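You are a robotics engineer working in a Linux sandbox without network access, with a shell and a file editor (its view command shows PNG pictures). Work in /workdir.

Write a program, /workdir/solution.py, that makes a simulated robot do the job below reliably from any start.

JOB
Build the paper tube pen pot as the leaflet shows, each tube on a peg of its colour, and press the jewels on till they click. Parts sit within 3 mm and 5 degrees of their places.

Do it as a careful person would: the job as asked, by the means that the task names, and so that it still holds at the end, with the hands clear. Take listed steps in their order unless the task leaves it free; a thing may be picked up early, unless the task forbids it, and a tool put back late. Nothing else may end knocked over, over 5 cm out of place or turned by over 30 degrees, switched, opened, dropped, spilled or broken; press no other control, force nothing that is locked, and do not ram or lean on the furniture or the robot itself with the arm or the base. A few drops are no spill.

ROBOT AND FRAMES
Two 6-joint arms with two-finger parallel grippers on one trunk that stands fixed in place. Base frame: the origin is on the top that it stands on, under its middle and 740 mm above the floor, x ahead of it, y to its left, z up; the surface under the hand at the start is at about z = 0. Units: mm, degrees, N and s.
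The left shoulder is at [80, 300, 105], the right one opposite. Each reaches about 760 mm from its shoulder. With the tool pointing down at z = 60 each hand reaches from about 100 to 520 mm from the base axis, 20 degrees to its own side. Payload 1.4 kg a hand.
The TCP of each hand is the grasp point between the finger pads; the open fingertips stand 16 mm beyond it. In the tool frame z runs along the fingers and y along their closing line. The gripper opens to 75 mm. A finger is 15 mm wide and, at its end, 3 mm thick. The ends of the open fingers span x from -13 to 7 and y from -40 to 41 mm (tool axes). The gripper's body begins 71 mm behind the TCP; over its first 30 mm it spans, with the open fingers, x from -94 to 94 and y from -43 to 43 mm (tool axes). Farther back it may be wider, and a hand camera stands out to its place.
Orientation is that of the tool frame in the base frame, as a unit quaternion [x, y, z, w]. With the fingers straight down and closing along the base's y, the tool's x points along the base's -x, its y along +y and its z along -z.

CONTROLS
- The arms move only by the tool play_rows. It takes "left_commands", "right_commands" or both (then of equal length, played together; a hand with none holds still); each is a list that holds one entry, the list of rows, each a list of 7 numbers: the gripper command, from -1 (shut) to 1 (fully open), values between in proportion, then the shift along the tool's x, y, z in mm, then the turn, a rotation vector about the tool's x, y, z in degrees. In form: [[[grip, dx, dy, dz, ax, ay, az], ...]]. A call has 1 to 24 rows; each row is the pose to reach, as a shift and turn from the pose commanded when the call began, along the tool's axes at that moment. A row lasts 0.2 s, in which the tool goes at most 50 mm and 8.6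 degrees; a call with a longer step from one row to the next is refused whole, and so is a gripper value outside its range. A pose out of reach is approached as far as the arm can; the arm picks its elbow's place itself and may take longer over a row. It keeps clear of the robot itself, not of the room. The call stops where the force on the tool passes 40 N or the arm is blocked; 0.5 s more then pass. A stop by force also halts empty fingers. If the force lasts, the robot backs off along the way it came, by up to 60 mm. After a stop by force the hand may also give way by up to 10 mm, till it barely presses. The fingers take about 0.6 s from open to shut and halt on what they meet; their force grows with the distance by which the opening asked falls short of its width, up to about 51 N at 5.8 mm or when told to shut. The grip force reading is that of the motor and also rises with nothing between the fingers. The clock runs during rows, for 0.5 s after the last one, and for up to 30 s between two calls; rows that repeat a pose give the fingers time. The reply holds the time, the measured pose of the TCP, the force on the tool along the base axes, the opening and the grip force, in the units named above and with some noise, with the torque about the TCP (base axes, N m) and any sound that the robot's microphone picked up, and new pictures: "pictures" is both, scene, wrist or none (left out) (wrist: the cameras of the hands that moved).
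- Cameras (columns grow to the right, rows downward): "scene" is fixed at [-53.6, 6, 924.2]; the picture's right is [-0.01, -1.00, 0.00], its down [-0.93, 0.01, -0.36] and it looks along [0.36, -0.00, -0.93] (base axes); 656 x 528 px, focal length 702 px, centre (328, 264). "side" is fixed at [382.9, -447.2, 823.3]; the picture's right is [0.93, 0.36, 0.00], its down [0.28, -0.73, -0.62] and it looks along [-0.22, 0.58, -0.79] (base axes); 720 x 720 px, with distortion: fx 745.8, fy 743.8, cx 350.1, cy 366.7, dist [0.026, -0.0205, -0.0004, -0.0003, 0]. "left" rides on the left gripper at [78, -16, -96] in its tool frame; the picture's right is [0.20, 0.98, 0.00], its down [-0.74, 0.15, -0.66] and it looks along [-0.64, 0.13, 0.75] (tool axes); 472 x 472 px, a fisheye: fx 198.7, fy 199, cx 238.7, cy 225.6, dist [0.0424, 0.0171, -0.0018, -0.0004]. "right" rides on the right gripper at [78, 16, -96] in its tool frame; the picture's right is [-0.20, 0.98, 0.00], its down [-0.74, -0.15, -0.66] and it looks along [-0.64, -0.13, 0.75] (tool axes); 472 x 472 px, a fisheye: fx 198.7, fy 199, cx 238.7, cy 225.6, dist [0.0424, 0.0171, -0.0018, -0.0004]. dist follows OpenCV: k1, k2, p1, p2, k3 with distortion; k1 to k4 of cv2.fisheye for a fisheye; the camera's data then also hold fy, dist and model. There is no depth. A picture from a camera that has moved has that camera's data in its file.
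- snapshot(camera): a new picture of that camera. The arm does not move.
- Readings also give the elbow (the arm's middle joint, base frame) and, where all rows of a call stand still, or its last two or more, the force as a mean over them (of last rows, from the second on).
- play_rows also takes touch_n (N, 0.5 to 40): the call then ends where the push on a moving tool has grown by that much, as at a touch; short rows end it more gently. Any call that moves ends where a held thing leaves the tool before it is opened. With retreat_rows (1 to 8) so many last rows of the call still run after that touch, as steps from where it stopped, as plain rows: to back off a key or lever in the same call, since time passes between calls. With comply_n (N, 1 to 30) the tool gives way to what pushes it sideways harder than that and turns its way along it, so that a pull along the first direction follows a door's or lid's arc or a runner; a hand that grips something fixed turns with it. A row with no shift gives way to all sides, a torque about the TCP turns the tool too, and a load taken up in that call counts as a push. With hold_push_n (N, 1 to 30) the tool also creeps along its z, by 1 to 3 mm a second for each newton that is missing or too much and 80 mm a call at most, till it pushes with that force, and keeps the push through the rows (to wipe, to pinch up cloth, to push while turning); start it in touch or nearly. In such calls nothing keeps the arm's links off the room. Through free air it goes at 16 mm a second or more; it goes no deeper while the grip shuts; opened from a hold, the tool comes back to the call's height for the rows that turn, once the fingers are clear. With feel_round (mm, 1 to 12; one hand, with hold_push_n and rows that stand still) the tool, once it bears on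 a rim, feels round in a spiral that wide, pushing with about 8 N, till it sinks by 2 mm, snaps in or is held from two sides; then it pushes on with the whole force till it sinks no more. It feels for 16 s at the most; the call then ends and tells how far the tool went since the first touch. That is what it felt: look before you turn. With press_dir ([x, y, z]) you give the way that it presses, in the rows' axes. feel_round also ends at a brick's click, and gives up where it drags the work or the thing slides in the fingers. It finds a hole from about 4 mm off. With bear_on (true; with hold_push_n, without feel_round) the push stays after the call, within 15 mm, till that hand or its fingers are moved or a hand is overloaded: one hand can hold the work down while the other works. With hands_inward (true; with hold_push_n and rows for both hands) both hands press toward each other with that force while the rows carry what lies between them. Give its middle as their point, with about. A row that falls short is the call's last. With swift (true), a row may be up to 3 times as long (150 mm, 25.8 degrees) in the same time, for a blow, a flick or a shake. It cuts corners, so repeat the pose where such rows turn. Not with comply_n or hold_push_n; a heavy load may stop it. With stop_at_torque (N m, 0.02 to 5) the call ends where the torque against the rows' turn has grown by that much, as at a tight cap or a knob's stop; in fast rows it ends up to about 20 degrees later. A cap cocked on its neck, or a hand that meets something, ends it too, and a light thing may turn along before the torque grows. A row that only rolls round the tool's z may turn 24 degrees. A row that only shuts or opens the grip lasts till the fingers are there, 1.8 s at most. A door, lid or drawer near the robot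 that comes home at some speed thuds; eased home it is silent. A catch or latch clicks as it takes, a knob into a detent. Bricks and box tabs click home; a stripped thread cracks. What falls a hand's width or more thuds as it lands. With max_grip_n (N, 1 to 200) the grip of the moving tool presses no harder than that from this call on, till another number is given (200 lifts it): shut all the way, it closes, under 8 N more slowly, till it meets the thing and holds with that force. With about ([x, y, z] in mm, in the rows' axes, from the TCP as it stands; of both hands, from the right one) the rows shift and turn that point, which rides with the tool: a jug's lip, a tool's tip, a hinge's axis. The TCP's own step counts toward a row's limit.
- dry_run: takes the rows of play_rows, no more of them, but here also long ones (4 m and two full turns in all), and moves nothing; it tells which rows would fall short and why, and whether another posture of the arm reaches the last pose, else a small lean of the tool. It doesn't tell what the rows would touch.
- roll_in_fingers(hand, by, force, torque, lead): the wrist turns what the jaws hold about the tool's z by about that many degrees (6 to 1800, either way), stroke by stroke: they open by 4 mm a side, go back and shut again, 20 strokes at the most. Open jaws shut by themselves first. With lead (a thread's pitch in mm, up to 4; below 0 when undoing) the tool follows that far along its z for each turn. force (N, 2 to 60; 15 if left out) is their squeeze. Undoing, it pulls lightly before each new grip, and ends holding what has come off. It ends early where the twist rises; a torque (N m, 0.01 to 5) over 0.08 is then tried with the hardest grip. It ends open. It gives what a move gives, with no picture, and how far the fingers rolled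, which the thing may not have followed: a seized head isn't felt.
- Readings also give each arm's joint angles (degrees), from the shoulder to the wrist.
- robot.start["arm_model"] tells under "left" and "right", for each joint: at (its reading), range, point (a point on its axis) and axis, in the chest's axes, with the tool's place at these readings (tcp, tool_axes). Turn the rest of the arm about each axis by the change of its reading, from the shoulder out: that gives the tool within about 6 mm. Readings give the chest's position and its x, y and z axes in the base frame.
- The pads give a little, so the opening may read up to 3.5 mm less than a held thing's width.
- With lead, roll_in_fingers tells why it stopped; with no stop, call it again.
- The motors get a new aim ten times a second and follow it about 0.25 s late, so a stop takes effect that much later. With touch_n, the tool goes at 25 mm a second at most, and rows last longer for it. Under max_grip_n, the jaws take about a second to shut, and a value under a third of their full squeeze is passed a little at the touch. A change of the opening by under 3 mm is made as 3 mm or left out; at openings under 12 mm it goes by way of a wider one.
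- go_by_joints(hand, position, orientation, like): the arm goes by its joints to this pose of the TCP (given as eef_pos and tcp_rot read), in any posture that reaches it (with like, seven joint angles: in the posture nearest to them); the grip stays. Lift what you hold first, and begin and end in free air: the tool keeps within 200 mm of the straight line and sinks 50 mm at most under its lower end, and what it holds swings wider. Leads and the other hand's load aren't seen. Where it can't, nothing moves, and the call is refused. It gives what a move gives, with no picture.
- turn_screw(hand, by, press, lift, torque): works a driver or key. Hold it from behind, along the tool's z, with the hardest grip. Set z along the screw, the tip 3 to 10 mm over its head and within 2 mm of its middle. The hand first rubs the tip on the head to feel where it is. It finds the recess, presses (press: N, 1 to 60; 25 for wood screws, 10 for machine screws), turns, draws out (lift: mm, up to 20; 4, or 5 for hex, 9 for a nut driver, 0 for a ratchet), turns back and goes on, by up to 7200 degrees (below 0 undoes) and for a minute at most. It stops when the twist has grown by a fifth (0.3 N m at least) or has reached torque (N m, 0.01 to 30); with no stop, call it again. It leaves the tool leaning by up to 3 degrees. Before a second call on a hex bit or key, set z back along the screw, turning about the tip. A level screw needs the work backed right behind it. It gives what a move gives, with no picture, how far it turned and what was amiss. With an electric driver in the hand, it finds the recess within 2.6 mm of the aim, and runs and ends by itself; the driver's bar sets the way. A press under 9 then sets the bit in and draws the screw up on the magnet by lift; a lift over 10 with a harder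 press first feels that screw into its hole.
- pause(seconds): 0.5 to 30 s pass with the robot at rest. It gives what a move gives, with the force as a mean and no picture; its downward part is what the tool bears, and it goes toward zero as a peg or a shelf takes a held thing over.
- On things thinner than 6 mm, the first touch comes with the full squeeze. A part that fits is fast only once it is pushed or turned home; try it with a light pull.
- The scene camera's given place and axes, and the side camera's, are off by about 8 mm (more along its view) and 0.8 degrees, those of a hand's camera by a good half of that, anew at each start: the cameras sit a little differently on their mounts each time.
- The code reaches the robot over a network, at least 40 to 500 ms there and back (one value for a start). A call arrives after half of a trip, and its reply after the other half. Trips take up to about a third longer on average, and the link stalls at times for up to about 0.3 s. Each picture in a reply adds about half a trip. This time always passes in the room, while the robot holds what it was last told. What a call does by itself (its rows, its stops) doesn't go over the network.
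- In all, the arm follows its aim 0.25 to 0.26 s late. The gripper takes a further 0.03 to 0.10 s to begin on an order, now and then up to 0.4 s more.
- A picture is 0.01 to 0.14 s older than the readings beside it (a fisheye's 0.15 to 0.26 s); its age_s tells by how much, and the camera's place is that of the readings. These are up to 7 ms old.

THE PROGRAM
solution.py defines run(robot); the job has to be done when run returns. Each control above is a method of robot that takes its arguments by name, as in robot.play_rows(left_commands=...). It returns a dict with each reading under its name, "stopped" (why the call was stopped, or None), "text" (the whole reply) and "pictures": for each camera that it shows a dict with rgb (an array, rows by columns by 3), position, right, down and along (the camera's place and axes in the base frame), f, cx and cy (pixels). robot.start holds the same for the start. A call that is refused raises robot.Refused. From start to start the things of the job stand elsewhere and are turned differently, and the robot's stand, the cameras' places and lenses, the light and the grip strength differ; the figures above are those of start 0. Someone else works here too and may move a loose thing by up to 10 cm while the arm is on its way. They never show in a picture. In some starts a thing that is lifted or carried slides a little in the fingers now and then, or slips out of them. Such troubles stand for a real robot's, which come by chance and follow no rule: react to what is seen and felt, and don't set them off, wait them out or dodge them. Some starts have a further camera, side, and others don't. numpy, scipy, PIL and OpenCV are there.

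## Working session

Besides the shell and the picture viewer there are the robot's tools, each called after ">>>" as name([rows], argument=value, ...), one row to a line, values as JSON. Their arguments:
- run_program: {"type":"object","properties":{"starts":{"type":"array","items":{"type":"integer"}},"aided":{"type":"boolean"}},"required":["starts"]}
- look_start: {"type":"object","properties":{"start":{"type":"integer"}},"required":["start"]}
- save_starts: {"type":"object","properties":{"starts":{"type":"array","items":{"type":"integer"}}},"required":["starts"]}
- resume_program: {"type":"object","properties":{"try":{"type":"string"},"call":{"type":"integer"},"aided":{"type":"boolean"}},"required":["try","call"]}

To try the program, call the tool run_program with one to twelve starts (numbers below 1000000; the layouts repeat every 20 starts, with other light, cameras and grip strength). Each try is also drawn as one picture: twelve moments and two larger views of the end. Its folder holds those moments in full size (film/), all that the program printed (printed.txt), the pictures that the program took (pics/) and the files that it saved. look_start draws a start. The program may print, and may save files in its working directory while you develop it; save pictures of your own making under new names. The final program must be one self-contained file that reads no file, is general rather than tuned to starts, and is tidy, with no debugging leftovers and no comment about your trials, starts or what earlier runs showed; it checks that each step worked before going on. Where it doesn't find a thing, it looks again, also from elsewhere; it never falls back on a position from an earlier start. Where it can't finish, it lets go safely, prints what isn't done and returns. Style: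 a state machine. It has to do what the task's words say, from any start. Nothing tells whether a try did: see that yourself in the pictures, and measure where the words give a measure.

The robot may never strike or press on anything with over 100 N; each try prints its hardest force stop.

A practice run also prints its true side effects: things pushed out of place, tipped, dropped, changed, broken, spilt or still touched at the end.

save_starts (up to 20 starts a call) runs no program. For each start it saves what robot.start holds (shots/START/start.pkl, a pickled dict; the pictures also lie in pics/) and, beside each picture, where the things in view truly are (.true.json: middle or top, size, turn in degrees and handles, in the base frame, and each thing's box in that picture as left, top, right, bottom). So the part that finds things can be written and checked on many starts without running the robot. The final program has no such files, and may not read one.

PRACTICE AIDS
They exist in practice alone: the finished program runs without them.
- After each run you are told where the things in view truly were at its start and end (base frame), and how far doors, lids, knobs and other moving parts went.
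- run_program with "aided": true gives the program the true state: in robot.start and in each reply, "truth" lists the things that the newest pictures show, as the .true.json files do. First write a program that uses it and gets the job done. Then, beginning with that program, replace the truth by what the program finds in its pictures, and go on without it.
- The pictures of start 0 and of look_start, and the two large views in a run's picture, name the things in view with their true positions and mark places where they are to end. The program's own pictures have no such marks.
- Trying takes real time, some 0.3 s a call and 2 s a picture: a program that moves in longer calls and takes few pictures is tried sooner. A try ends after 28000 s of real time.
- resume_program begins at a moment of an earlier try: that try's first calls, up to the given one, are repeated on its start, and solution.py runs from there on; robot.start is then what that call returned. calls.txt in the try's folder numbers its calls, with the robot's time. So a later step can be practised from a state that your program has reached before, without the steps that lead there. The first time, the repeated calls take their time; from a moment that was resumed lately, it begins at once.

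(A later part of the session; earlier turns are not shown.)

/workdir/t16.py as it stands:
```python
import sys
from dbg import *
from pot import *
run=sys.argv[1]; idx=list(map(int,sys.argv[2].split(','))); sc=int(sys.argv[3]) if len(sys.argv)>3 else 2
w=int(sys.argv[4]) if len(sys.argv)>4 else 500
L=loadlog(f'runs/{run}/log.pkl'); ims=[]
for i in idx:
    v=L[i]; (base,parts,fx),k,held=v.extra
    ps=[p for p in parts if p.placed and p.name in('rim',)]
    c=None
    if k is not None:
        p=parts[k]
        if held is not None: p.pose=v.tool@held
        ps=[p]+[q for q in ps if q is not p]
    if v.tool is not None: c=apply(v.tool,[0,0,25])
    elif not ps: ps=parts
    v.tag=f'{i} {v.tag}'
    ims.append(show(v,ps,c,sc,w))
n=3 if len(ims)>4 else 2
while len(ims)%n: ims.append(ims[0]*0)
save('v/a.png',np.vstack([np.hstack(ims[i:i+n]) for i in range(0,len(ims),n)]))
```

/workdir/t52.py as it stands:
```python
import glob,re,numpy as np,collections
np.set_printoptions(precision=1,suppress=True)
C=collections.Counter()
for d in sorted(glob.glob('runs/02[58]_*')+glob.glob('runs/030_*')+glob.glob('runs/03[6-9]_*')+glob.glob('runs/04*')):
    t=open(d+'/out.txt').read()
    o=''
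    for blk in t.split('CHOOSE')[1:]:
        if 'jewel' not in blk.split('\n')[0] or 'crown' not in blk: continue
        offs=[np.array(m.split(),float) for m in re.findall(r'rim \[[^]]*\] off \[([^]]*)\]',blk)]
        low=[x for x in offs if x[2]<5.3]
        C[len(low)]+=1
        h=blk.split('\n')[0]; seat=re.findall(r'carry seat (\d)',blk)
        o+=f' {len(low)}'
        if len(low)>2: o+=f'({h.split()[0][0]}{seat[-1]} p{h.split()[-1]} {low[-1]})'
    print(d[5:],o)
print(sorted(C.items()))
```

>>> run_program(starts=[163,164,165,166,167,168,169,170,171,173,175,178])

```text
start 163: the program ran to its end; ended at 711 s after 302 calls; force stops 0; side effects: none; picture: runs/036_start163/film.png
truly, at the start (base frame, mm): gold paper tube middle [304.0, 315.0, 53.0], turned -90.0 degrees; black paper tube middle [249.0, 262.0, 53.0], turned -90.0 degrees; purple paper tube middle [249.0, -21.0, 53.0], turned -90.0 degrees; purple paper tube middle [304.0, 368.0, 53.0], turned -90.0 degrees; black paper tube middle [304.0, -21.0, 53.0], turned -90.0 degrees; gold paper tube middle [249.0, 368.0, 53.0], turned -90.0 degrees; gold paper tube middle [249.0, 32.0, 53.0], turned -90.0 degrees; black paper tube middle [249.0, -74.0, 53.0], turned -90.0 degrees; purple paper tube middle [304.0, -74.0, 53.0], turned -90.0 degrees; purple paper tube middle [249.0, 315.0, 53.0], turned -90.0 degrees; black paper tube middle [304.0, 262.0, 53.0], turned -90.0 degrees; gold paper tube middle [304.0, 32.0, 53.0], turned -90.0 degrees; glitter rim middle [439.0, 259.0, 20.0], turned -132.0 degrees; pot divider middle [409.0, 147.0, 68.0], turned -90.0 degrees; red jewel middle [499.0, 72.0, 16.0], turned -172.0 degrees; red jewel middle [451.0, 122.0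, 16.0], turned -67.0 degrees
truly, at the end (base frame, mm): gold paper tube middle [276.0, 186.0, 67.0], turned -120.0 degrees; black paper tube middle [316.0, 118.0, 67.0], turned -30.0 degrees; purple paper tube middle [248.0, 137.0, 67.0], turned -76.0 degrees; purple paper tube middle [326.0, 157.0, 67.0], turned -150.0 degrees; black paper tube middle [316.0, 175.0, 67.0], turned -52.0 degrees; gold paper tube middle [298.0, 186.0, 67.0], turned -120.0 degrees; gold paper tube middle [298.0, 108.0, 67.0], turned -15.0 degrees; black paper tube middle [258.0, 176.0, 67.0], turned -31.0 degrees; purple paper tube middle [326.0, 137.0, 67.0], turned -120.0 degrees; purple paper tube middle [248.0, 158.0, 67.0], turned 135.0 degrees; black paper tube middle [258.0, 118.0, 67.0], turned -120.0 degrees; gold paper tube middle [277.0, 108.0, 67.0], turned -90.0 degrees; glitter rim middle [287.0, 147.0, 115.0], turned -180.0 degrees; pot divider middle [287.0, 146.0, 82.0], turned -90.0 degrees; red jewel middle [314.0, 175.0, 130.0], turned -154.0 degrees; red jewel middle [315.0, 120.0, 130.0], turned -22.0 degrees
The pen pot is built.

start 164: the program ran to its end; ended at 673 s after 286 calls; force stops 0; side effects: none; picture: runs/036_start164/film.png
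truly, at the start (base frame, mm): gold paper tube middle [204.0, 165.0, 53.0], turned -90.0 degrees; black paper tube middle [149.0, 112.0, 53.0], turned -90.0 degrees; purple paper tube middle [149.0, -171.0, 53.0], turned -90.0 degrees; purple paper tube middle [204.0, 218.0, 53.0], turned -90.0 degrees; black paper tube middle [204.0, -171.0, 53.0], turned -90.0 degrees; gold paper tube middle [149.0, 218.0, 53.0], turned -90.0 degrees; gold paper tube middle [149.0, -118.0, 53.0], turned -90.0 degrees; black paper tube middle [149.0, -224.0, 53.0], turned -90.0 degrees; purple paper tube middle [204.0, -224.0, 53.0], turned -90.0 degrees; purple paper tube middle [149.0, 165.0, 53.0], turned -90.0 degrees; black paper tube middle [204.0, 112.0, 53.0], turned -90.0 degrees; gold paper tube middle [204.0, -118.0, 53.0], turned -90.0 degrees; glitter rim middle [347.0, 146.0, 20.0], turned 99.0 degrees; pot divider middle [309.0, -3.0, 68.0], turned -90.0 degrees; red jewel middle [373.0, -108.0, 16.0], turned 71.0 degrees; red jewel middle [261.0, -183.0, 16.0], turned 142.0 degrees
truly, at the end (base frame, mm): gold paper tube middle [177.0, -42.0, 67.0], turned -135.0 degrees; black paper tube middle [216.0, 26.0, 67.0], turned -75.0 degrees; purple paper tube middle [148.0, -14.0, 67.0], turned -60.0 degrees; purple paper tube middle [226.0, 8.0, 67.0], turned -150.0 degrees; black paper tube middle [215.0, -32.0, 67.0], turned -90.0 degrees; gold paper tube middle [176.0, 36.0, 67.0], turned -120.0 degrees; gold paper tube middle [197.0, -42.0, 67.0], turned -120.0 degrees; black paper tube middle [158.0, -32.0, 67.0], turned -60.0 degrees; purple paper tube middle [148.0, 7.0, 67.0], turned -105.0 degrees; purple paper tube middle [226.0, -14.0, 67.0], turned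 -178.0 degrees; black paper tube middle [159.0, 25.0, 67.0], turned -107.0 degrees; gold paper tube middle [198.0, 36.0, 67.0], turned -47.0 degrees; glitter rim middle [188.0, -4.0, 115.0], turned 90.0 degrees; pot divider middle [187.0, -3.0, 82.0], turned -90.0 degrees; red jewel middle [160.0, -32.0, 130.0], turned 72.0 degrees; red jewel middle [215.0, -31.0, 130.0], turned -156.0 degrees
The pen pot is built.

start 165: the program ran to its end; ended at 755 s after 300 calls; force stops 0; side effects: none; picture: runs/036_start165/film.png
truly, at the start (base frame, mm): gold paper tube middle [254.0, 215.0, 53.0], turned -90.0 degrees; black paper tube middle [199.0, 162.0, 53.0], turned -90.0 degrees; purple paper tube middle [199.0, -121.0, 53.0], turned -90.0 degrees; purple paper tube middle [254.0, 268.0, 53.0], turned -90.0 degrees; black paper tube middle [254.0, -121.0, 53.0], turned -90.0 degrees; gold paper tube middle [199.0, 268.0, 53.0], turned -90.0 degrees; gold paper tube middle [199.0, -68.0, 53.0], turned -90.0 degrees; black paper tube middle [199.0, -174.0, 53.0], turned -90.0 degrees; purple paper tube middle [254.0, -174.0, 53.0], turned -90.0 degrees; purple paper tube middle [199.0, 215.0, 53.0], turned -90.0 degrees; black paper tube middle [254.0, 162.0, 53.0], turned -90.0 degrees; gold paper tube middle [254.0, -68.0, 53.0], turned -90.0 degrees; glitter rim middle [369.0, 197.0, 20.0], turned -90.0 degrees; pot divider middle [359.0, 47.0, 68.0], turned -90.0 degrees; red jewel middle [292.0, 202.0, 16.0], turned -140.0 degrees; red jewel middle [362.0, 120.0, 16.0], turned -178.0 degrees
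truly, at the end (base frame, mm): gold paper tube middle [227.0, 86.0, 67.0], turned -128.0 degrees; black paper tube middle [208.0, 75.0, 67.0], turned -5.0 degrees; purple paper tube middle [198.0, 36.0, 67.0], turned -63.0 degrees; purple paper tube middle [276.0, 57.0, 67.0], turned -169.0 degrees; black paper tube middle [208.0, 18.0, 67.0], turned -75.0 degrees; gold paper tube middle [227.0, 7.0, 67.0], turned -120.0 degrees; gold paper tube middle [247.0, 86.0, 67.0], turned -118.0 degrees; black paper tube middle [266.0, 19.0, 67.0], turned -31.0 degrees; purple paper tube middle [198.0, 58.0, 67.0], turned -105.0 degrees; purple paper tube middle [276.0, 37.0, 67.0], turned 165.0 degrees; black paper tube middle [265.0, 75.0, 67.0], turned -90.0 degrees; gold paper tube middle [247.0, 8.0, 67.0], turned -89.0 degrees; glitter rim middle [237.0, 47.0, 115.0], turned -90.0 degrees; pot divider middle [237.0, 47.0, 82.0], turned -90.0 degrees; red jewel middle [209.0, 75.0, 130.0], turned -170.0 degrees; red jewel middle [265.0, 20.0, 130.0], turned -147.0 degrees
The pen pot is built.

start 166: the program ran to its end; ended at 653 s after 315 calls; force stops 0; side effects: none; picture: runs/036_start166/film.png
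truly, at the start (base frame, mm): gold paper tube middle [304.0, 165.0, 53.0], turned -90.0 degrees; black paper tube middle [249.0, 112.0, 53.0], turned -90.0 degrees; purple paper tube middle [249.0, -171.0, 53.0], turned -90.0 degrees; purple paper tube middle [304.0, 218.0, 53.0], turned -90.0 degrees; black paper tube middle [304.0, -171.0, 53.0], turned -90.0 degrees; gold paper tube middle [249.0, 218.0, 53.0], turned -90.0 degrees; gold paper tube middle [249.0, -118.0, 53.0], turned -90.0 degrees; black paper tube middle [249.0, -224.0, 53.0], turned -90.0 degrees; purple paper tube middle [304.0, -224.0, 53.0], turned -90.0 degrees; purple paper tube middle [249.0, 165.0, 53.0], turned -90.0 degrees; black paper tube middle [304.0, 112.0, 53.0], turned -90.0 degrees; gold paper tube middle [304.0, -118.0, 53.0], turned -90.0 degrees; glitter rim middle [436.0, 191.0, 20.0], turned -46.0 degrees; pot divider middle [409.0, -3.0, 68.0], turned -90.0 degrees; red jewel middle [448.0, -146.0, 16.0], turned -156.0 degrees; red jewel middle [403.0, 92.0, 16.0], turned -24.0 degrees
truly, at the end (base frame, mm): gold paper tube middle [298.0, 36.0, 67.0], turned -105.0 degrees; black paper tube middle [259.0, -32.0, 67.0], turned -76.0 degrees; purple paper tube middle [248.0, -14.0, 67.0], turned -60.0 degrees; purple paper tube middle [327.0, 8.0, 67.0], turned -150.0 degrees; black paper tube middle [258.0, 25.0, 67.0], turned -30.0 degrees; gold paper tube middle [277.0, -42.0, 67.0], turned -121.0 degrees; gold paper tube middle [277.0, 36.0, 67.0], turned -15.0 degrees; black paper tube middle [316.0, -31.0, 67.0], turned -44.0 degrees; purple paper tube middle [326.0, -13.0, 67.0], turned -15.0 degrees; purple paper tube middle [248.0, 7.0, 67.0], turned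 165.0 degrees; black paper tube middle [316.0, 26.0, 67.0], turned -75.0 degrees; gold paper tube middle [298.0, -42.0, 67.0], turned -65.0 degrees; glitter rim middle [288.0, -2.0, 115.0], turned -90.0 degrees; pot divider middle [287.0, -3.0, 82.0], turned -90.0 degrees; red jewel middle [315.0, 25.0, 130.0], turned -172.0 degrees; red jewel middle [260.0, 25.0, 130.0], turned -24.0 degrees
The pen pot is built.

start 167: the program ran to its end; ended at 246 s after 115 calls; force stops 0; side effects: none; picture: runs/036_start167/film.png
truly, at the start (base frame, mm): gold paper tube middle [332.0, 114.0, 53.0], turned -135.0 degrees; black paper tube middle [255.0, 115.0, 53.0], turned -135.0 degrees; purple paper tube middle [55.0, -85.0, 53.0], turned -135.0 degrees; purple paper tube middle [369.0, 151.0, 53.0], turned -135.0 degrees; black paper tube middle [94.0, -124.0, 53.0], turned -135.0 degrees; gold paper tube middle [330.0, 190.0, 53.0], turned -135.0 degrees; gold paper tube middle [93.0, -47.0, 53.0], turned -135.0 degrees; black paper tube middle [18.0, -122.0, 53.0], turned -135.0 degrees; purple paper tube middle [57.0, -161.0, 53.0], turned -135.0 degrees; purple paper tube middle [293.0, 153.0, 53.0], turned -135.0 degrees; black paper tube middle [294.0, 76.0, 53.0], turned -135.0 degrees; gold paper tube middle [132.0, -86.0, 53.0], turned -135.0 degrees; glitter rim middle [436.0, 71.0, 20.0], turned 125.0 degrees; pot divider middle [287.0, -79.0, 68.0], turned -135.0 degrees; red jewel middle [405.0, -46.0, 16.0], turned 137.0 degrees; red jewel middle [250.0, -227.0, 16.0], turned -43.0 degrees
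truly, at the end (base frame, mm): gold paper tube middle [236.0, 28.0, 67.0], turned -90.0 degrees; black paper tube middle [255.0, 115.0, 53.0], turned -135.0 degrees; purple paper tube middle [55.0, -85.0, 53.0], turned -135.0 degrees; purple paper tube middle [369.0, 151.0, 53.0], turned -135.0 degrees; black paper tube middle [93.0, -123.0, 53.0], turned -135.0 degrees; gold paper tube middle [221.0, 42.0, 67.0], turned 150.0 degrees; gold paper tube middle [166.0, -13.0, 67.0], turned -85.0 degrees; black paper tube middle [18.0, -122.0, 53.0], turned -135.0 degrees; purple paper tube middle [57.0, -161.0, 53.0], turned -135.0 degrees; purple paper tube middle [293.0, 153.0, 53.0], turned -135.0 degrees; black paper tube middle [241.0, 7.0, 67.0], turned -165.0 degrees; gold paper tube middle [180.0, -28.0, 67.0], turned -135.0 degrees; glitter rim middle [436.0, 71.0, 20.0], turned 125.0 degrees; pot divider middle [287.0, -79.0, 68.0], turned -135.0 degrees; red jewel middle [405.0, -46.0, 16.0], turned 137.0 degrees; red jewel middle [250.0, -227.0, 16.0], turned -43.0 degrees
Not done: 3 black tube, 4 purple tube, 1 rim, 1 divider, 4 jewel (the left arm was stopped on its way: the arm fell short).

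start 168: the program ran to its end; ended at 726 s after 297 calls; force stops 0; side effects: none; picture: runs/036_start168/film.png
truly, at the start (base frame, mm): gold paper tube middle [254.0, 315.0, 53.0], turned -90.0 degrees; black paper tube middle [199.0, 262.0, 53.0], turned -90.0 degrees; purple paper tube middle [199.0, -21.0, 53.0], turned -90.0 degrees; purple paper tube middle [254.0, 368.0, 53.0], turned -90.0 degrees; black paper tube middle [254.0, -21.0, 53.0], turned -90.0 degrees; gold paper tube middle [199.0, 368.0, 53.0], turned -90.0 degrees; gold paper tube middle [199.0, 32.0, 53.0], turned -90.0 degrees; black paper tube middle [199.0, -74.0, 53.0], turned -90.0 degrees; purple paper tube middle [254.0, -74.0, 53.0], turned -90.0 degrees; purple paper tube middle [199.0, 315.0, 53.0], turned -90.0 degrees; black paper tube middle [254.0, 262.0, 53.0], turned -90.0 degrees; gold paper tube middle [254.0, 32.0, 53.0], turned -90.0 degrees; glitter rim middle [383.0, 313.0, 20.0], turned 135.0 degrees; pot divider middle [359.0, 147.0, 68.0], turned -90.0 degrees; red jewel middle [434.0, -36.0, 16.0], turned -140.0 degrees; red jewel middle [323.0, 79.0, 16.0], turned 85.0 degrees
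truly, at the end (base frame, mm): gold paper tube middle [248.0, 108.0, 67.0], turned -135.0 degrees; black paper tube middle [266.0, 118.0, 67.0], turned -101.0 degrees; purple paper tube middle [276.0, 137.0, 67.0], turned -60.0 degrees; purple paper tube middle [276.0, 158.0, 67.0], turned -180.0 degrees; black paper tube middle [209.0, 119.0, 67.0], turned -75.0 degrees; gold paper tube middle [227.0, 108.0, 67.0], turned -165.0 degrees; gold paper tube middle [227.0, 186.0, 67.0], turned -30.0 degrees; black paper tube middle [209.0, 176.0, 67.0], turned -30.0 degrees; purple paper tube middle [198.0, 136.0, 67.0], turned -90.0 degrees; purple paper tube middle [198.0, 158.0, 67.0], turned -178.0 degrees; black paper tube middle [266.0, 176.0, 67.0], turned -120.0 degrees; gold paper tube middle [248.0, 187.0, 67.0], turned -89.0 degrees; glitter rim middle [237.0, 147.0, 115.0], turned 90.0 degrees; pot divider middle [237.0, 148.0, 82.0], turned -90.0 degrees; red jewel middle [209.0, 175.0, 130.0], turned -140.0 degrees; red jewel middle [209.0, 120.0, 130.0], turned 69.0 degrees
The pen pot is built.

start 169: the program ran to its end; ended at 683 s after 304 calls; force stops 0; side effects: none; picture: runs/036_start169/film.png
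truly, at the start (base frame, mm): gold paper tube middle [304.0, 165.0, 53.0], turned -90.0 degrees; black paper tube middle [249.0, 112.0, 53.0], turned -90.0 degrees; purple paper tube middle [249.0, -171.0, 53.0], turned -90.0 degrees; purple paper tube middle [304.0, 218.0, 53.0], turned -90.0 degrees; black paper tube middle [304.0, -171.0, 53.0], turned -90.0 degrees; gold paper tube middle [249.0, 218.0, 53.0], turned -90.0 degrees; gold paper tube middle [249.0, -118.0, 53.0], turned -90.0 degrees; black paper tube middle [249.0, -224.0, 53.0], turned -90.0 degrees; purple paper tube middle [304.0, -224.0, 53.0], turned -90.0 degrees; purple paper tube middle [249.0, 165.0, 53.0], turned -90.0 degrees; black paper tube middle [304.0, 112.0, 53.0], turned -90.0 degrees; gold paper tube middle [304.0, -118.0, 53.0], turned -90.0 degrees; glitter rim middle [404.0, 211.0, 20.0], turned -84.0 degrees; pot divider middle [409.0, -3.0, 68.0], turned -90.0 degrees; red jewel middle [444.0, 20.0, 16.0], turned -26.0 degrees; red jewel middle [383.0, 107.0, 16.0], turned 96.0 degrees
truly, at the end (base frame, mm): gold paper tube middle [277.0, -42.0, 67.0], turned -133.0 degrees; black paper tube middle [316.0, 26.0, 67.0], turned -165.0 degrees; purple paper tube middle [248.0, 7.0, 67.0], turned -30.0 degrees; purple paper tube middle [248.0, -14.0, 67.0], turned -75.0 degrees; black paper tube middle [316.0, -32.0, 67.0], turned -91.0 degrees; gold paper tube middle [297.0, 36.0, 67.0], turned -105.0 degrees; gold paper tube middle [277.0, 36.0, 67.0], turned -104.0 degrees; black paper tube middle [258.0, -32.0, 67.0], turned -80.0 degrees; purple paper tube middle [326.0, -13.0, 67.0], turned -15.0 degrees; purple paper tube middle [326.0, 8.0, 67.0], turned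 -45.0 degrees; black paper tube middle [259.0, 25.0, 67.0], turned -120.0 degrees; gold paper tube middle [298.0, -42.0, 67.0], turned -90.0 degrees; glitter rim middle [286.0, -3.0, 115.0], turned -90.0 degrees; pot divider middle [287.0, -3.0, 82.0], turned -90.0 degrees; red jewel middle [259.0, -30.0, 130.0], turned 4.0 degrees; red jewel middle [259.0, 25.0, 130.0], turned 97.0 degrees
The pen pot is built.

start 170: the program ran to its end; ended at 861 s after 375 calls; force stops 0; side effects: none; picture: runs/036_start170/film.png
truly, at the start (base frame, mm): gold paper tube middle [304.0, 265.0, 53.0], turned -90.0 degrees; black paper tube middle [249.0, 212.0, 53.0], turned -90.0 degrees; purple paper tube middle [249.0, -71.0, 53.0], turned -90.0 degrees; purple paper tube middle [304.0, 318.0, 53.0], turned -90.0 degrees; black paper tube middle [304.0, -71.0, 53.0], turned -90.0 degrees; gold paper tube middle [249.0, 318.0, 53.0], turned -90.0 degrees; gold paper tube middle [249.0, -18.0, 53.0], turned -90.0 degrees; black paper tube middle [249.0, -124.0, 53.0], turned -90.0 degrees; purple paper tube middle [304.0, -124.0, 53.0], turned -90.0 degrees; purple paper tube middle [249.0, 265.0, 53.0], turned -90.0 degrees; black paper tube middle [304.0, 212.0, 53.0], turned -90.0 degrees; gold paper tube middle [304.0, -18.0, 53.0], turned -90.0 degrees; glitter rim middle [440.0, 212.0, 20.0], turned -94.0 degrees; pot divider middle [409.0, 97.0, 68.0], turned -90.0 degrees; red jewel middle [385.0, -102.0, 16.0], turned -114.0 degrees; red jewel middle [448.0, -43.0, 16.0], turned -40.0 degrees
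truly, at the end (base frame, mm): gold paper tube middle [276.0, 58.0, 67.0], turned -132.0 degrees; black paper tube middle [258.0, 125.0, 67.0], turned -29.0 degrees; purple paper tube middle [248.0, 87.0, 67.0], turned -77.0 degrees; purple paper tube middle [327.0, 108.0, 67.0], turned -162.0 degrees; black paper tube middle [258.0, 68.0, 67.0], turned -76.0 degrees; gold paper tube middle [277.0, 136.0, 67.0], turned -135.0 degrees; gold paper tube middle [298.0, 58.0, 67.0], turned -15.0 degrees; black paper tube middle [316.0, 68.0, 67.0], turned -30.0 degrees; purple paper tube middle [248.0, 108.0, 67.0], turned -150.0 degrees; purple paper tube middle [327.0, 86.0, 67.0], turned 165.0 degrees; black paper tube middle [316.0, 125.0, 67.0], turned -103.0 degrees; gold paper tube middle [297.0, 136.0, 67.0], turned -75.0 degrees; glitter rim middle [287.0, 98.0, 115.0], turned -90.0 degrees; pot divider middle [287.0, 97.0, 82.0], turned -90.0 degrees; red jewel middle [260.0, 71.0, 130.0], turned -116.0 degrees; red jewel middle [260.0, 126.0, 130.0], turned 5.0 degrees
The pen pot is built.

start 171: the program ran to its end; ended at 918 s after 427 calls; force stops 0; side effects: none; picture: runs/036_start171/film.png
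truly, at the start (base frame, mm): gold paper tube middle [304.0, 165.0, 53.0], turned -90.0 degrees; black paper tube middle [249.0, 112.0, 53.0], turned -90.0 degrees; purple paper tube middle [249.0, -171.0, 53.0], turned -90.0 degrees; purple paper tube middle [304.0, 218.0, 53.0], turned -90.0 degrees; black paper tube middle [304.0, -171.0, 53.0], turned -90.0 degrees; gold paper tube middle [249.0, 218.0, 53.0], turned -90.0 degrees; gold paper tube middle [249.0, -118.0, 53.0], turned -90.0 degrees; black paper tube middle [249.0, -224.0, 53.0], turned -90.0 degrees; purple paper tube middle [304.0, -224.0, 53.0], turned -90.0 degrees; purple paper tube middle [249.0, 165.0, 53.0], turned -90.0 degrees; black paper tube middle [304.0, 112.0, 53.0], turned -90.0 degrees; gold paper tube middle [304.0, -118.0, 53.0], turned -90.0 degrees; glitter rim middle [442.0, 178.0, 20.0], turned 75.0 degrees; pot divider middle [409.0, -3.0, 68.0], turned -90.0 degrees; red jewel middle [494.0, 25.0, 16.0], turned 51.0 degrees; red jewel middle [377.0, -40.0, 16.0], turned 125.0 degrees
truly, at the end (base frame, mm): gold paper tube middle [297.0, 36.0, 67.0], turned -105.0 degrees; black paper tube middle [259.0, -32.0, 67.0], turned -60.0 degrees; purple paper tube middle [248.0, -14.0, 67.0], turned -76.0 degrees; purple paper tube middle [326.0, 7.0, 67.0], turned -135.0 degrees; black paper tube middle [316.0, -32.0, 67.0], turned -60.0 degrees; gold paper tube middle [277.0, 36.0, 67.0], turned -105.0 degrees; gold paper tube middle [277.0, -42.0, 67.0], turned -29.0 degrees; black paper tube middle [258.0, 26.0, 67.0], turned -48.0 degrees; purple paper tube middle [248.0, 7.0, 67.0], turned 0.0 degrees; purple paper tube middle [326.0, -14.0, 67.0], turned -180.0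 degrees; black paper tube middle [316.0, 26.0, 67.0], turned -90.0 degrees; gold paper tube middle [298.0, -42.0, 67.0], turned -75.0 degrees; glitter rim middle [289.0, -3.0, 115.0], turned -1.0 degrees; pot divider middle [287.0, -3.0, 82.0], turned -90.0 degrees; red jewel middle [261.0, -30.0, 130.0], turned 52.0 degrees; red jewel middle [316.0, 25.0, 130.0], turned 122.0 degrees
Not done: 1 jewel (no arm can bring a jewel to its place).

start 173: the program ran to its end; ended at 703 s after 302 calls; force stops 0; side effects: none; picture: runs/036_start173/film.png
truly, at the start (base frame, mm): gold paper tube middle [304.0, 315.0, 53.0], turned -90.0 degrees; black paper tube middle [249.0, 262.0, 53.0], turned -90.0 degrees; purple paper tube middle [249.0, -21.0, 53.0], turned -90.0 degrees; purple paper tube middle [304.0, 368.0, 53.0], turned -90.0 degrees; black paper tube middle [304.0, -21.0, 53.0], turned -90.0 degrees; gold paper tube middle [249.0, 368.0, 53.0], turned -90.0 degrees; gold paper tube middle [249.0, 32.0, 53.0], turned -90.0 degrees; black paper tube middle [249.0, -74.0, 53.0], turned -90.0 degrees; purple paper tube middle [304.0, -74.0, 53.0], turned -90.0 degrees; purple paper tube middle [249.0, 315.0, 53.0], turned -90.0 degrees; black paper tube middle [304.0, 262.0, 53.0], turned -90.0 degrees; gold paper tube middle [304.0, 32.0, 53.0], turned -90.0 degrees; glitter rim middle [420.0, 330.0, 20.0], turned -141.0 degrees; pot divider middle [409.0, 147.0, 68.0], turned -90.0 degrees; red jewel middle [505.0, -13.0, 16.0], turned 0.0 degrees; red jewel middle [497.0, 215.0, 16.0], turned -26.0 degrees
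truly, at the end (base frame, mm): gold paper tube middle [277.0, 108.0, 67.0], turned -135.0 degrees; black paper tube middle [258.0, 176.0, 67.0], turned -91.0 degrees; purple paper tube middle [326.0, 136.0, 67.0], turned -90.0 degrees; purple paper tube middle [326.0, 157.0, 67.0], turned -180.0 degrees; black paper tube middle [259.0, 118.0, 67.0], turned -89.0 degrees; gold paper tube middle [277.0, 186.0, 67.0], turned -134.0 degrees; gold paper tube middle [298.0, 108.0, 67.0], turned -15.0 degrees; black paper tube middle [316.0, 118.0, 67.0], turned -16.0 degrees; purple paper tube middle [248.0, 137.0, 67.0], turned -120.0 degrees; purple paper tube middle [248.0, 158.0, 67.0], turned 135.0 degrees; black paper tube middle [316.0, 176.0, 67.0], turned -120.0 degrees; gold paper tube middle [298.0, 186.0, 67.0], turned -61.0 degrees; glitter rim middle [288.0, 148.0, 115.0], turned -180.0 degrees; pot divider middle [287.0, 147.0, 82.0], turned -90.0 degrees; red jewel middle [260.0, 120.0, 130.0], turned 16.0 degrees; red jewel middle [315.0, 120.0, 130.0], turned -10.0 degrees
The pen pot is built.

start 175: the program ran to its end; ended at 640 s after 288 calls; force stops 0; side effects: none; picture: runs/036_start175/film.png
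truly, at the start (base frame, mm): gold paper tube middle [304.0, 315.0, 53.0], turned -90.0 degrees; black paper tube middle [249.0, 262.0, 53.0], turned -90.0 degrees; purple paper tube middle [249.0, -21.0, 53.0], turned -90.0 degrees; purple paper tube middle [304.0, 368.0, 53.0], turned -90.0 degrees; black paper tube middle [304.0, -21.0, 53.0], turned -90.0 degrees; gold paper tube middle [249.0, 368.0, 53.0], turned -90.0 degrees; gold paper tube middle [249.0, 32.0, 53.0], turned -90.0 degrees; black paper tube middle [249.0, -74.0, 53.0], turned -90.0 degrees; purple paper tube middle [304.0, -74.0, 53.0], turned -90.0 degrees; purple paper tube middle [249.0, 315.0, 53.0], turned -90.0 degrees; black paper tube middle [304.0, 262.0, 53.0], turned -90.0 degrees; gold paper tube middle [304.0, 32.0, 53.0], turned -90.0 degrees; glitter rim middle [396.0, 287.0, 20.0], turned -112.0 degrees; pot divider middle [409.0, 147.0, 68.0], turned -90.0 degrees; red jewel middle [391.0, 60.0, 16.0], turned -109.0 degrees; red jewel middle [453.0, 99.0, 16.0], turned 172.0 degrees
truly, at the end (base frame, mm): gold paper tube middle [298.0, 186.0, 67.0], turned -120.0 degrees; black paper tube middle [259.0, 176.0, 67.0], turned -92.0 degrees; purple paper tube middle [326.0, 136.0, 67.0], turned -75.0 degrees; purple paper tube middle [326.0, 158.0, 67.0], turned -180.0 degrees; black paper tube middle [259.0, 119.0, 67.0], turned -61.0 degrees; gold paper tube middle [277.0, 186.0, 67.0], turned -135.0 degrees; gold paper tube middle [297.0, 108.0, 67.0], turned -15.0 degrees; black paper tube middle [316.0, 118.0, 67.0], turned -15.0 degrees; purple paper tube middle [248.0, 137.0, 67.0], turned -76.0 degrees; purple paper tube middle [248.0, 157.0, 67.0], turned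 135.0 degrees; black paper tube middle [316.0, 176.0, 67.0], turned -120.0 degrees; gold paper tube middle [277.0, 108.0, 67.0], turned -105.0 degrees; glitter rim middle [287.0, 147.0, 115.0], turned 179.0 degrees; pot divider middle [287.0, 147.0, 82.0], turned -90.0 degrees; red jewel middle [259.0, 120.0, 130.0], turned -109.0 degrees; red jewel middle [315.0, 174.0, 130.0], turned -144.0 degrees
The pen pot is built.

start 178: the program ran to its end; ended at 756 s after 319 calls; force stops 0; side effects: none; picture: runs/036_start178/film.png
truly, at the start (base frame, mm): gold paper tube middle [304.0, 315.0, 53.0], turned -90.0 degrees; black paper tube middle [249.0, 262.0, 53.0], turned -90.0 degrees; purple paper tube middle [249.0, -21.0, 53.0], turned -90.0 degrees; purple paper tube middle [304.0, 368.0, 53.0], turned -90.0 degrees; black paper tube middle [304.0, -21.0, 53.0], turned -90.0 degrees; gold paper tube middle [249.0, 368.0, 53.0], turned -90.0 degrees; gold paper tube middle [249.0, 32.0, 53.0], turned -90.0 degrees; black paper tube middle [249.0, -74.0, 53.0], turned -90.0 degrees; purple paper tube middle [304.0, -74.0, 53.0], turned -90.0 degrees; purple paper tube middle [249.0, 315.0, 53.0], turned -90.0 degrees; black paper tube middle [304.0, 262.0, 53.0], turned -90.0 degrees; gold paper tube middle [304.0, 32.0, 53.0], turned -90.0 degrees; glitter rim middle [430.0, 263.0, 20.0], turned 32.0 degrees; pot divider middle [409.0, 147.0, 68.0], turned -90.0 degrees; red jewel middle [435.0, 102.0, 16.0], turned -178.0 degrees; red jewel middle [435.0, 58.0, 16.0], turned -140.0 degrees
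truly, at the end (base frame, mm): gold paper tube middle [298.0, 108.0, 67.0], turned -120.0 degrees; black paper tube middle [316.0, 119.0, 67.0], turned -84.0 degrees; purple paper tube middle [326.0, 137.0, 67.0], turned -60.0 degrees; purple paper tube middle [326.0, 157.0, 67.0], turned -180.0 degrees; black paper tube middle [258.0, 119.0, 67.0], turned -60.0 degrees; gold paper tube middle [277.0, 186.0, 67.0], turned -135.0 degrees; gold paper tube middle [277.0, 108.0, 67.0], turned -30.0 degrees; black paper tube middle [259.0, 176.0, 67.0], turned -15.0 degrees; purple paper tube middle [248.0, 136.0, 67.0], turned -88.0 degrees; purple paper tube middle [248.0, 158.0, 67.0], turned 150.0 degrees; black paper tube middle [316.0, 176.0, 67.0], turned -121.0 degrees; gold paper tube middle [298.0, 186.0, 67.0], turned -90.0 degrees; glitter rim middle [288.0, 148.0, 115.0], turned 0.0 degrees; pot divider middle [287.0, 147.0, 82.0], turned -90.0 degrees; red jewel middle [261.0, 175.0, 130.0], turned 121.0 degrees; red jewel middle [316.0, 120.0, 130.0], turned -97.0 degrees
The pen pot is built.
```

```bash
cd /workdir; echo == 167; grep -v " watch " runs/036_start167/out.txt | cut -c1-230 | tail -32; echo == 171; awk '/CHOOSE.*divider/{f=1} f' runs/036_start171/out.txt | grep -vE " watch | rim \[|TEXT \[.stopped|TEXT \[\]" | cut -c1-200 | head -70
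```

```text
== 167
225s #97 STATE recover -> put_down
226s #98    TEXT ['left hand out of reach, approached as far as the arm can: row 1 (row 1: the arm would meet the other arm; short by 30.0 mm and 0.0 degrees)'] [0.2, 1.0, -0.2]
226s #98 TROUBLE in put_down Trouble('the left arm was stopped on its way: the arm fell short') v84
227s #99    TEXT ['left hand out of reach, approached as far as the arm can: row 1 (row 1: the arm would meet the other arm; short by 20.0 mm and 0.0 degrees)'] [-0.5, 0.8, -1.0]
227s #99 STATE recover -> put_down
228s #100    TEXT ['left hand out of reach, approached as far as the arm can: row 1 (row 1: the arm would meet the other arm; short by 29.0 mm and 0.0 degrees)'] [-0.1, 0.4, 0.2]
228s #100 TROUBLE in put_down Trouble('the left arm was stopped on its way: the arm fell short') v85
229s #101    TEXT ['left hand out of reach, approached as far as the arm can: row 1 (row 1: the arm would meet the other arm; short by 20.0 mm and 0.0 degrees)'] [0.4, 1.3, 0.9]
229s #101 STATE recover -> put_down
230s #102    TEXT ['left hand out of reach, approached as far as the arm can: row 1 (row 1: the arm would meet the other arm; short by 30.0 mm and 0.0 degrees)'] [-0.1, 1.1, 0.0]
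230s #102 TROUBLE in put_down Trouble('the left arm was stopped on its way: the arm fell short') v86
230s #103    TEXT ['left hand out of reach, approached as far as the arm can: row 1 (row 1: the arm would meet the other arm; short by 19.0 mm and 0.0 degrees)'] [-0.9, 0.3, -0.4]
230s #103 STATE recover -> put_down
232s #104    TEXT ['left hand out of reach, approached as far as the arm can: row 1 (row 1: the arm would meet the other arm; short by 29.0 mm and 0.0 degrees)'] [-1.1, 0.6, -0.9]
232s #104 TROUBLE in put_down Trouble('the left arm was stopped on its way: the arm fell short') v87
232s #105    TEXT ['left hand out of reach, approached as far as the arm can: row 1 (row 1: the arm would meet the other arm; short by 20.0 mm and 0.0 degrees)'] [0.7, 1.1, 0.1]
232s #105 STATE recover -> put_down
234s #106    TEXT ['left hand out of reach, approached as far as the arm can: row 1 (row 1: the arm would meet the other arm; short by 30.0 mm and 0.0 degrees)'] [0.9, -1.0, -0.2]
234s #106 TROUBLE in put_down Trouble('the left arm was stopped on its way: the arm fell short') v88
234s #107    TEXT ['left hand out of reach, approached as far as the arm can: row 1 (row 1: the arm would meet the other arm; short by 20.0 mm and 0.0 degrees)'] [0.4, 0.1, -0.2]
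234s #107 STATE recover -> put_down
236s #108    TEXT ['left hand out of reach, approached as far as the arm can: row 1 (row 1: the arm would meet the other arm; short by 30.0 mm and 0.0 degrees)'] [-0.6, 0.5, 0.1]
236s #108 TROUBLE in put_down Trouble('the left arm was stopped on its way: the arm fell short') v89
236s #109    TEXT ['left hand out of reach, approached as far as the arm can: row 1 (row 1: the arm would meet the other arm; short by 20.0 mm and 0.0 degrees)'] [-0.2, 0.7, 0.1]
236s #109 STATE give_up -> put_down
237s #110    TEXT ['left hand out of reach, approached as far as the arm can: row 1 (row 1: the arm would meet the other arm; short by 19.0 mm and 0.0 degrees)'] [-1.3, -0.1, 0.0]
237s #110 TROUBLE in put_down Trouble('the left arm was stopped on its way: the arm fell short') v89
240s #111    TEXT ["stopped in row 7 (left hand): the force on the tool changed by as much as was asked; the commanded pose now lies on the row's line, as far along as th"] [0.7, 0.5, -0.3]
244s #114    TEXT ['left hand out of reach, approached as far as the arm can: row 1 (row 1: the arm would meet the other arm; short by 20.0 mm and 0.0 degrees)'] [-0.3, 1.1, 0.5]
245s #115    TEXT ['left hand out of reach, approached as far as the arm can: row 1 (row 1: the arm would meet the other arm; short by 23.0 mm and 0.0 degrees)'] [0.6, 0.2, 0.1]
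245s #115 TROUBLE in finish Trouble('the left arm was stopped on its way: the arm fell short') v89
245s #115 cpu 29
== 171
418s #206 CHOOSE left  divider at [120.3   0.3] cost 3.1 rel -51 pitch 38
435s #214   carry seat 0 turn 0.0
448s #220   placed v204 [-0.1 18.5 -0.3  6.   0.  -0. ] 0.02 True
452s #221   placed v205 [-0.   1.1 -1.   1.   0.  -0. ] 0.87 True
452s #221 CHOOSE left  jewel at [130.4  87.2] cost 2.5 rel -0 pitch 14
467s #228   carry seat 2 turn 345.0
520s #270    TEXT ['heard: snap'] [0.2, 0.3, 8.2]
521s #271       crown v254 [-0.5 -2.1  0.  -0.  -0.   0.5] miss 2.4
523s #272       crown v255 [-0.9 -1.8  0.  -0.  -0.  -0.3] miss 2.2
524s #273       crown v256 [ 0.4  1.1  0.  -0.  -0.   0.4] miss 1.5
527s #275       crown v257 [ 0.4  0.3  0.  -0.  -0.  -0.8] miss 1.0
527s #275   placed v257 [-0.   0.1  0.5  0.   0.   0. ] 0.88 True
527s #275 CHOOSE left  jewel at [205.3  28.1] cost 4.2 rel 1 pitch 30
530s #276    grid lost 258
546s #285   carry seat 3 turn 0.0
564s #298    TEXT ['heard: snap'] [-3.2, 2.9, 15.9]
566s #299       crown v279 [ 0.6 -0.5  0.  -0.   0.  -2.3] miss 2.4
567s #300       crown v280 [0.8 0.2 0.  0.  0.  0.2] miss 1.0
570s #302       crown v281 [ 0.4 -0.1  0.  -0.  -0.  -0.1] miss 0.5
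570s #302   placed v281 [ 0.1  0.2 -0.1 -0.   0.   0. ] 0.87 True
576s #303 CHOOSE left  jewel at [206.5 -37.2] cost 5.8 rel -8 pitch 38
596s #312    TEXT ['heard: thud', 'stopped in row 13 (left hand): the held thing left the tool; the commanded pose is now the measured one'] [1.1, -0.5, -1.2]
596s #312 TROUBLE in carry Trouble('the left arm was stopped on its way: stopped in row 13 (left hand): the held thing left the tool; the commanded pose is now the measured one') v288
599s #314 STATE recover -> search
630s #325 search [('d', None), ('r', None), ('j', None), ('j', None), ('j', None)] 12 v297
630s #325 CHOOSE right  jewel at [ 88.3 -37.1] cost -7.1 rel 3 pitch 14
678s #344 STATE put_down -> choose
678s #344 CHOOSE right  jewel at [150. -60.] cost 2.7 rel -3 pitch 14
693s #352   carry seat 1 turn 0.0
700s #357    TEXT ['heard: snap'] [-0.7, -0.5, 10.5]
701s #358       crown v326 [ 1.3  0.3  0.   0.  -0.  -0.5] miss 1.6
705s #360       crown v327 [ 1.2  0.3  0.  -0.   0.  -0.6] miss 1.7
705s #360   placed v327 [ 0.1 -0.  -0.2  0.  -0.   0. ] 0.89 True
705s #360 TROUBLE in choose Trouble('no jewel for this step is seen') v327
705s #360 STATE recover -> search
736s #371 search [('d', None), ('r', None), ('j', None), ('j', None), ('j', None)] 12 v336
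736s #371 TROUBLE in choose Trouble('no jewel for this step is seen') v336
736s #371 STATE recover -> search
768s #382 search [('d', None), ('r', None), ('j', None), ('j', None), ('j', None)] 12 v345
768s #382 TROUBLE in choose Trouble('no jewel for this step is seen') v345
768s #382 STATE recover -> search
802s #393 search [('d', None), ('r', None), ('j', None), ('j', None), ('j', None), ('j', None)] 12 v354
802s #393 TROUBLE in choose Trouble('no arm can bring a jewel to its place') v354
802s #393 STATE recover -> search
844s #405 search [('d', None), ('r', None), ('j', None), ('j', None), ('j', None)] 12 v363
844s #405 TROUBLE in choose Trouble('no jewel for this step is seen') v363
844s #405 STATE recover -> search
877s #416 search [('d', None), ('r', None), ('j', None), ('j', None), ('j', None), ('j', None)] 12 v372
877s #416 TROUBLE in choose Trouble('no arm can bring a jewel to its place') v372
877s #416 STATE recover -> search
918s #427 search [('d', None), ('r', None), ('j', None), ('j', None), ('j', None), ('j', None)] 12 v381
918s #427 TROUBLE in choose Trouble('no arm can bring a jewel to its place') v381
918s #427 STATE give_up -> finish
918s #427 cpu 100
```

```bash
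cd /workdir && for s in 163 164 165 166 168 169 170 173 175 178; do echo == $s; grep -E "TROUBLE|STATE|grid lost|thud|cpu" runs/036_start$s/out.txt | cut -c1-170; done; python t52.py | tail -13
```

```text
== 163
631s #271 TROUBLE in approach Trouble("the jewel isn't where it was") v239
635s #273 STATE recover -> search
711s #302 cpu 65
== 164
673s #286 cpu 51
== 165
705s #276 STATE put_down -> choose
755s #300 cpu 60
== 166
576s #273    grid lost 248
589s #281    grid lost 256
653s #315 cpu 53
== 168
726s #297 cpu 57
== 169
683s #304 cpu 55
== 170
510s #216 TROUBLE in grasp Trouble("the jewel isn't between the fingers") v203
514s #218 STATE recover -> search
702s #301 STATE put_down -> choose
798s #347 STATE put_down -> choose
861s #375 cpu 87
== 173
640s #277 STATE put_down -> choose
702s #302 cpu 67
== 175
640s #288 cpu 56
== 178
667s #283 TROUBLE in approach Trouble("the jewel isn't where it was") v253
671s #285 STATE recover -> search
756s #319 cpu 64
036_start163  1 1 2 1
036_start164  1 1 1 2
036_start165  1 1 1 1
036_start166  1 1 1 1
036_start167 
036_start168  1 2 2 1
036_start169  1 1 1 1
036_start170  1 1 1 1
036_start171  7(l2 p14 [ 2.7 -2.3  1.2]) 2 1
036_start173  1 1 1 1
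036_start175  1 1 1 3(l2 p22 [ 2.8 -2.1  1.5])
036_start178  2 1 1 1
[(1, 80), (2, 27), (3, 4), (4, 10), (5, 2), (7, 2), (9, 2)]
```

```bash
cd /workdir && grep -v " watch " runs/036_start167/out.txt | cut -c1-250 | head -24; python t16.py 036_start171 287,288,289,290,291,292 2 520
```

```text
38s #15 survey [('d', None), ('r', None), ('j', None), ('j', None), ('j', None), ('j', None)] 12 v16
38s #15 CHOOSE right gold tube at [  15.3 -115.1] cost 0.1 rel 4 pitch 22
75s #23   carry seat 9 turn 0.0
86s #29   placed v27 [ 0.1  0.   0.6  0.2 -0.1 -0. ] 0.97 True
86s #29 CHOOSE right gold tube at [ 15.3 168.3] cost 1.1 rel 3 pitch 30
102s #36   carry seat 2 turn 45.0
114s #42   placed v39 [-0.3 -0.2 -0.6 -0.2  0.  -0. ] 0.92 True
114s #42 CHOOSE right gold tube at [ -39.8 -115.3] cost 2.6 rel -7 pitch 30
128s #48   carry seat 8 turn 45.0
141s #55   placed v51 [ 0.2  0.5  1.1 -0.1  0.1  0. ] 0.91 True
151s #57 CHOOSE left gold tube at [-39.8 221.5] cost 0.7 rel 37 pitch 22
170s #65   carry seat 3 turn 285.0
181s #71   placed v63 [-0.2 -0.2  2.4 -0.2  0.2 -0. ] 0.93 True
181s #71 CHOOSE left black tube at [ 15.7 115.3] cost 0.1 rel -2 pitch 22
194s #77   carry seat 1 turn 330.0
206s #84   placed v75 [-0.  -0.   0.3  0.1 -0.1 -0. ] 0.95 True
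206s #84 CHOOSE left black tube at [  15.3 -168.3] cost 0.3 rel -35 pitch 22
209s #85    TEXT ['left hand out of reach, approached as far as the arm can: row 8 (row 8: the arm would meet the other arm; short by 10.0 mm and 2.0 degrees)'] [0.8, -1.3, 0.8]
217s #89    TEXT ['left hand out of reach, approached as far as the arm can: row 4 (row 4: the arm would meet the other arm; short by 13.0 mm and 0.0 degrees)'] [0.0, 2.3, -1.0]
218s #90    TEXT ['left hand out of reach, approached as far as the arm can: row 1 (row 1: the arm would meet the other arm; short by 24.0 mm and 0.0 degrees)'] [0.2, 1.2, 0.2]
218s #90 TROUBLE in carry Trouble('the left arm was stopped on its way: the arm fell short') v80
219s #91    TEXT ['left hand out of reach, approached as far as the arm can: row 1 (row 1: the arm would meet the other arm; short by 20.0 mm and 0.0 degrees)'] [0.7, 0.5, -0.1]
219s #91 STATE recover -> carry
220s #92    TEXT ['left hand out of reach, approached as far as the arm can: row 1 (row 1: the arm would meet the other arm; short by 23.0 mm and 0.0 degrees)'] [0.6, 0.8, -0.2]
```

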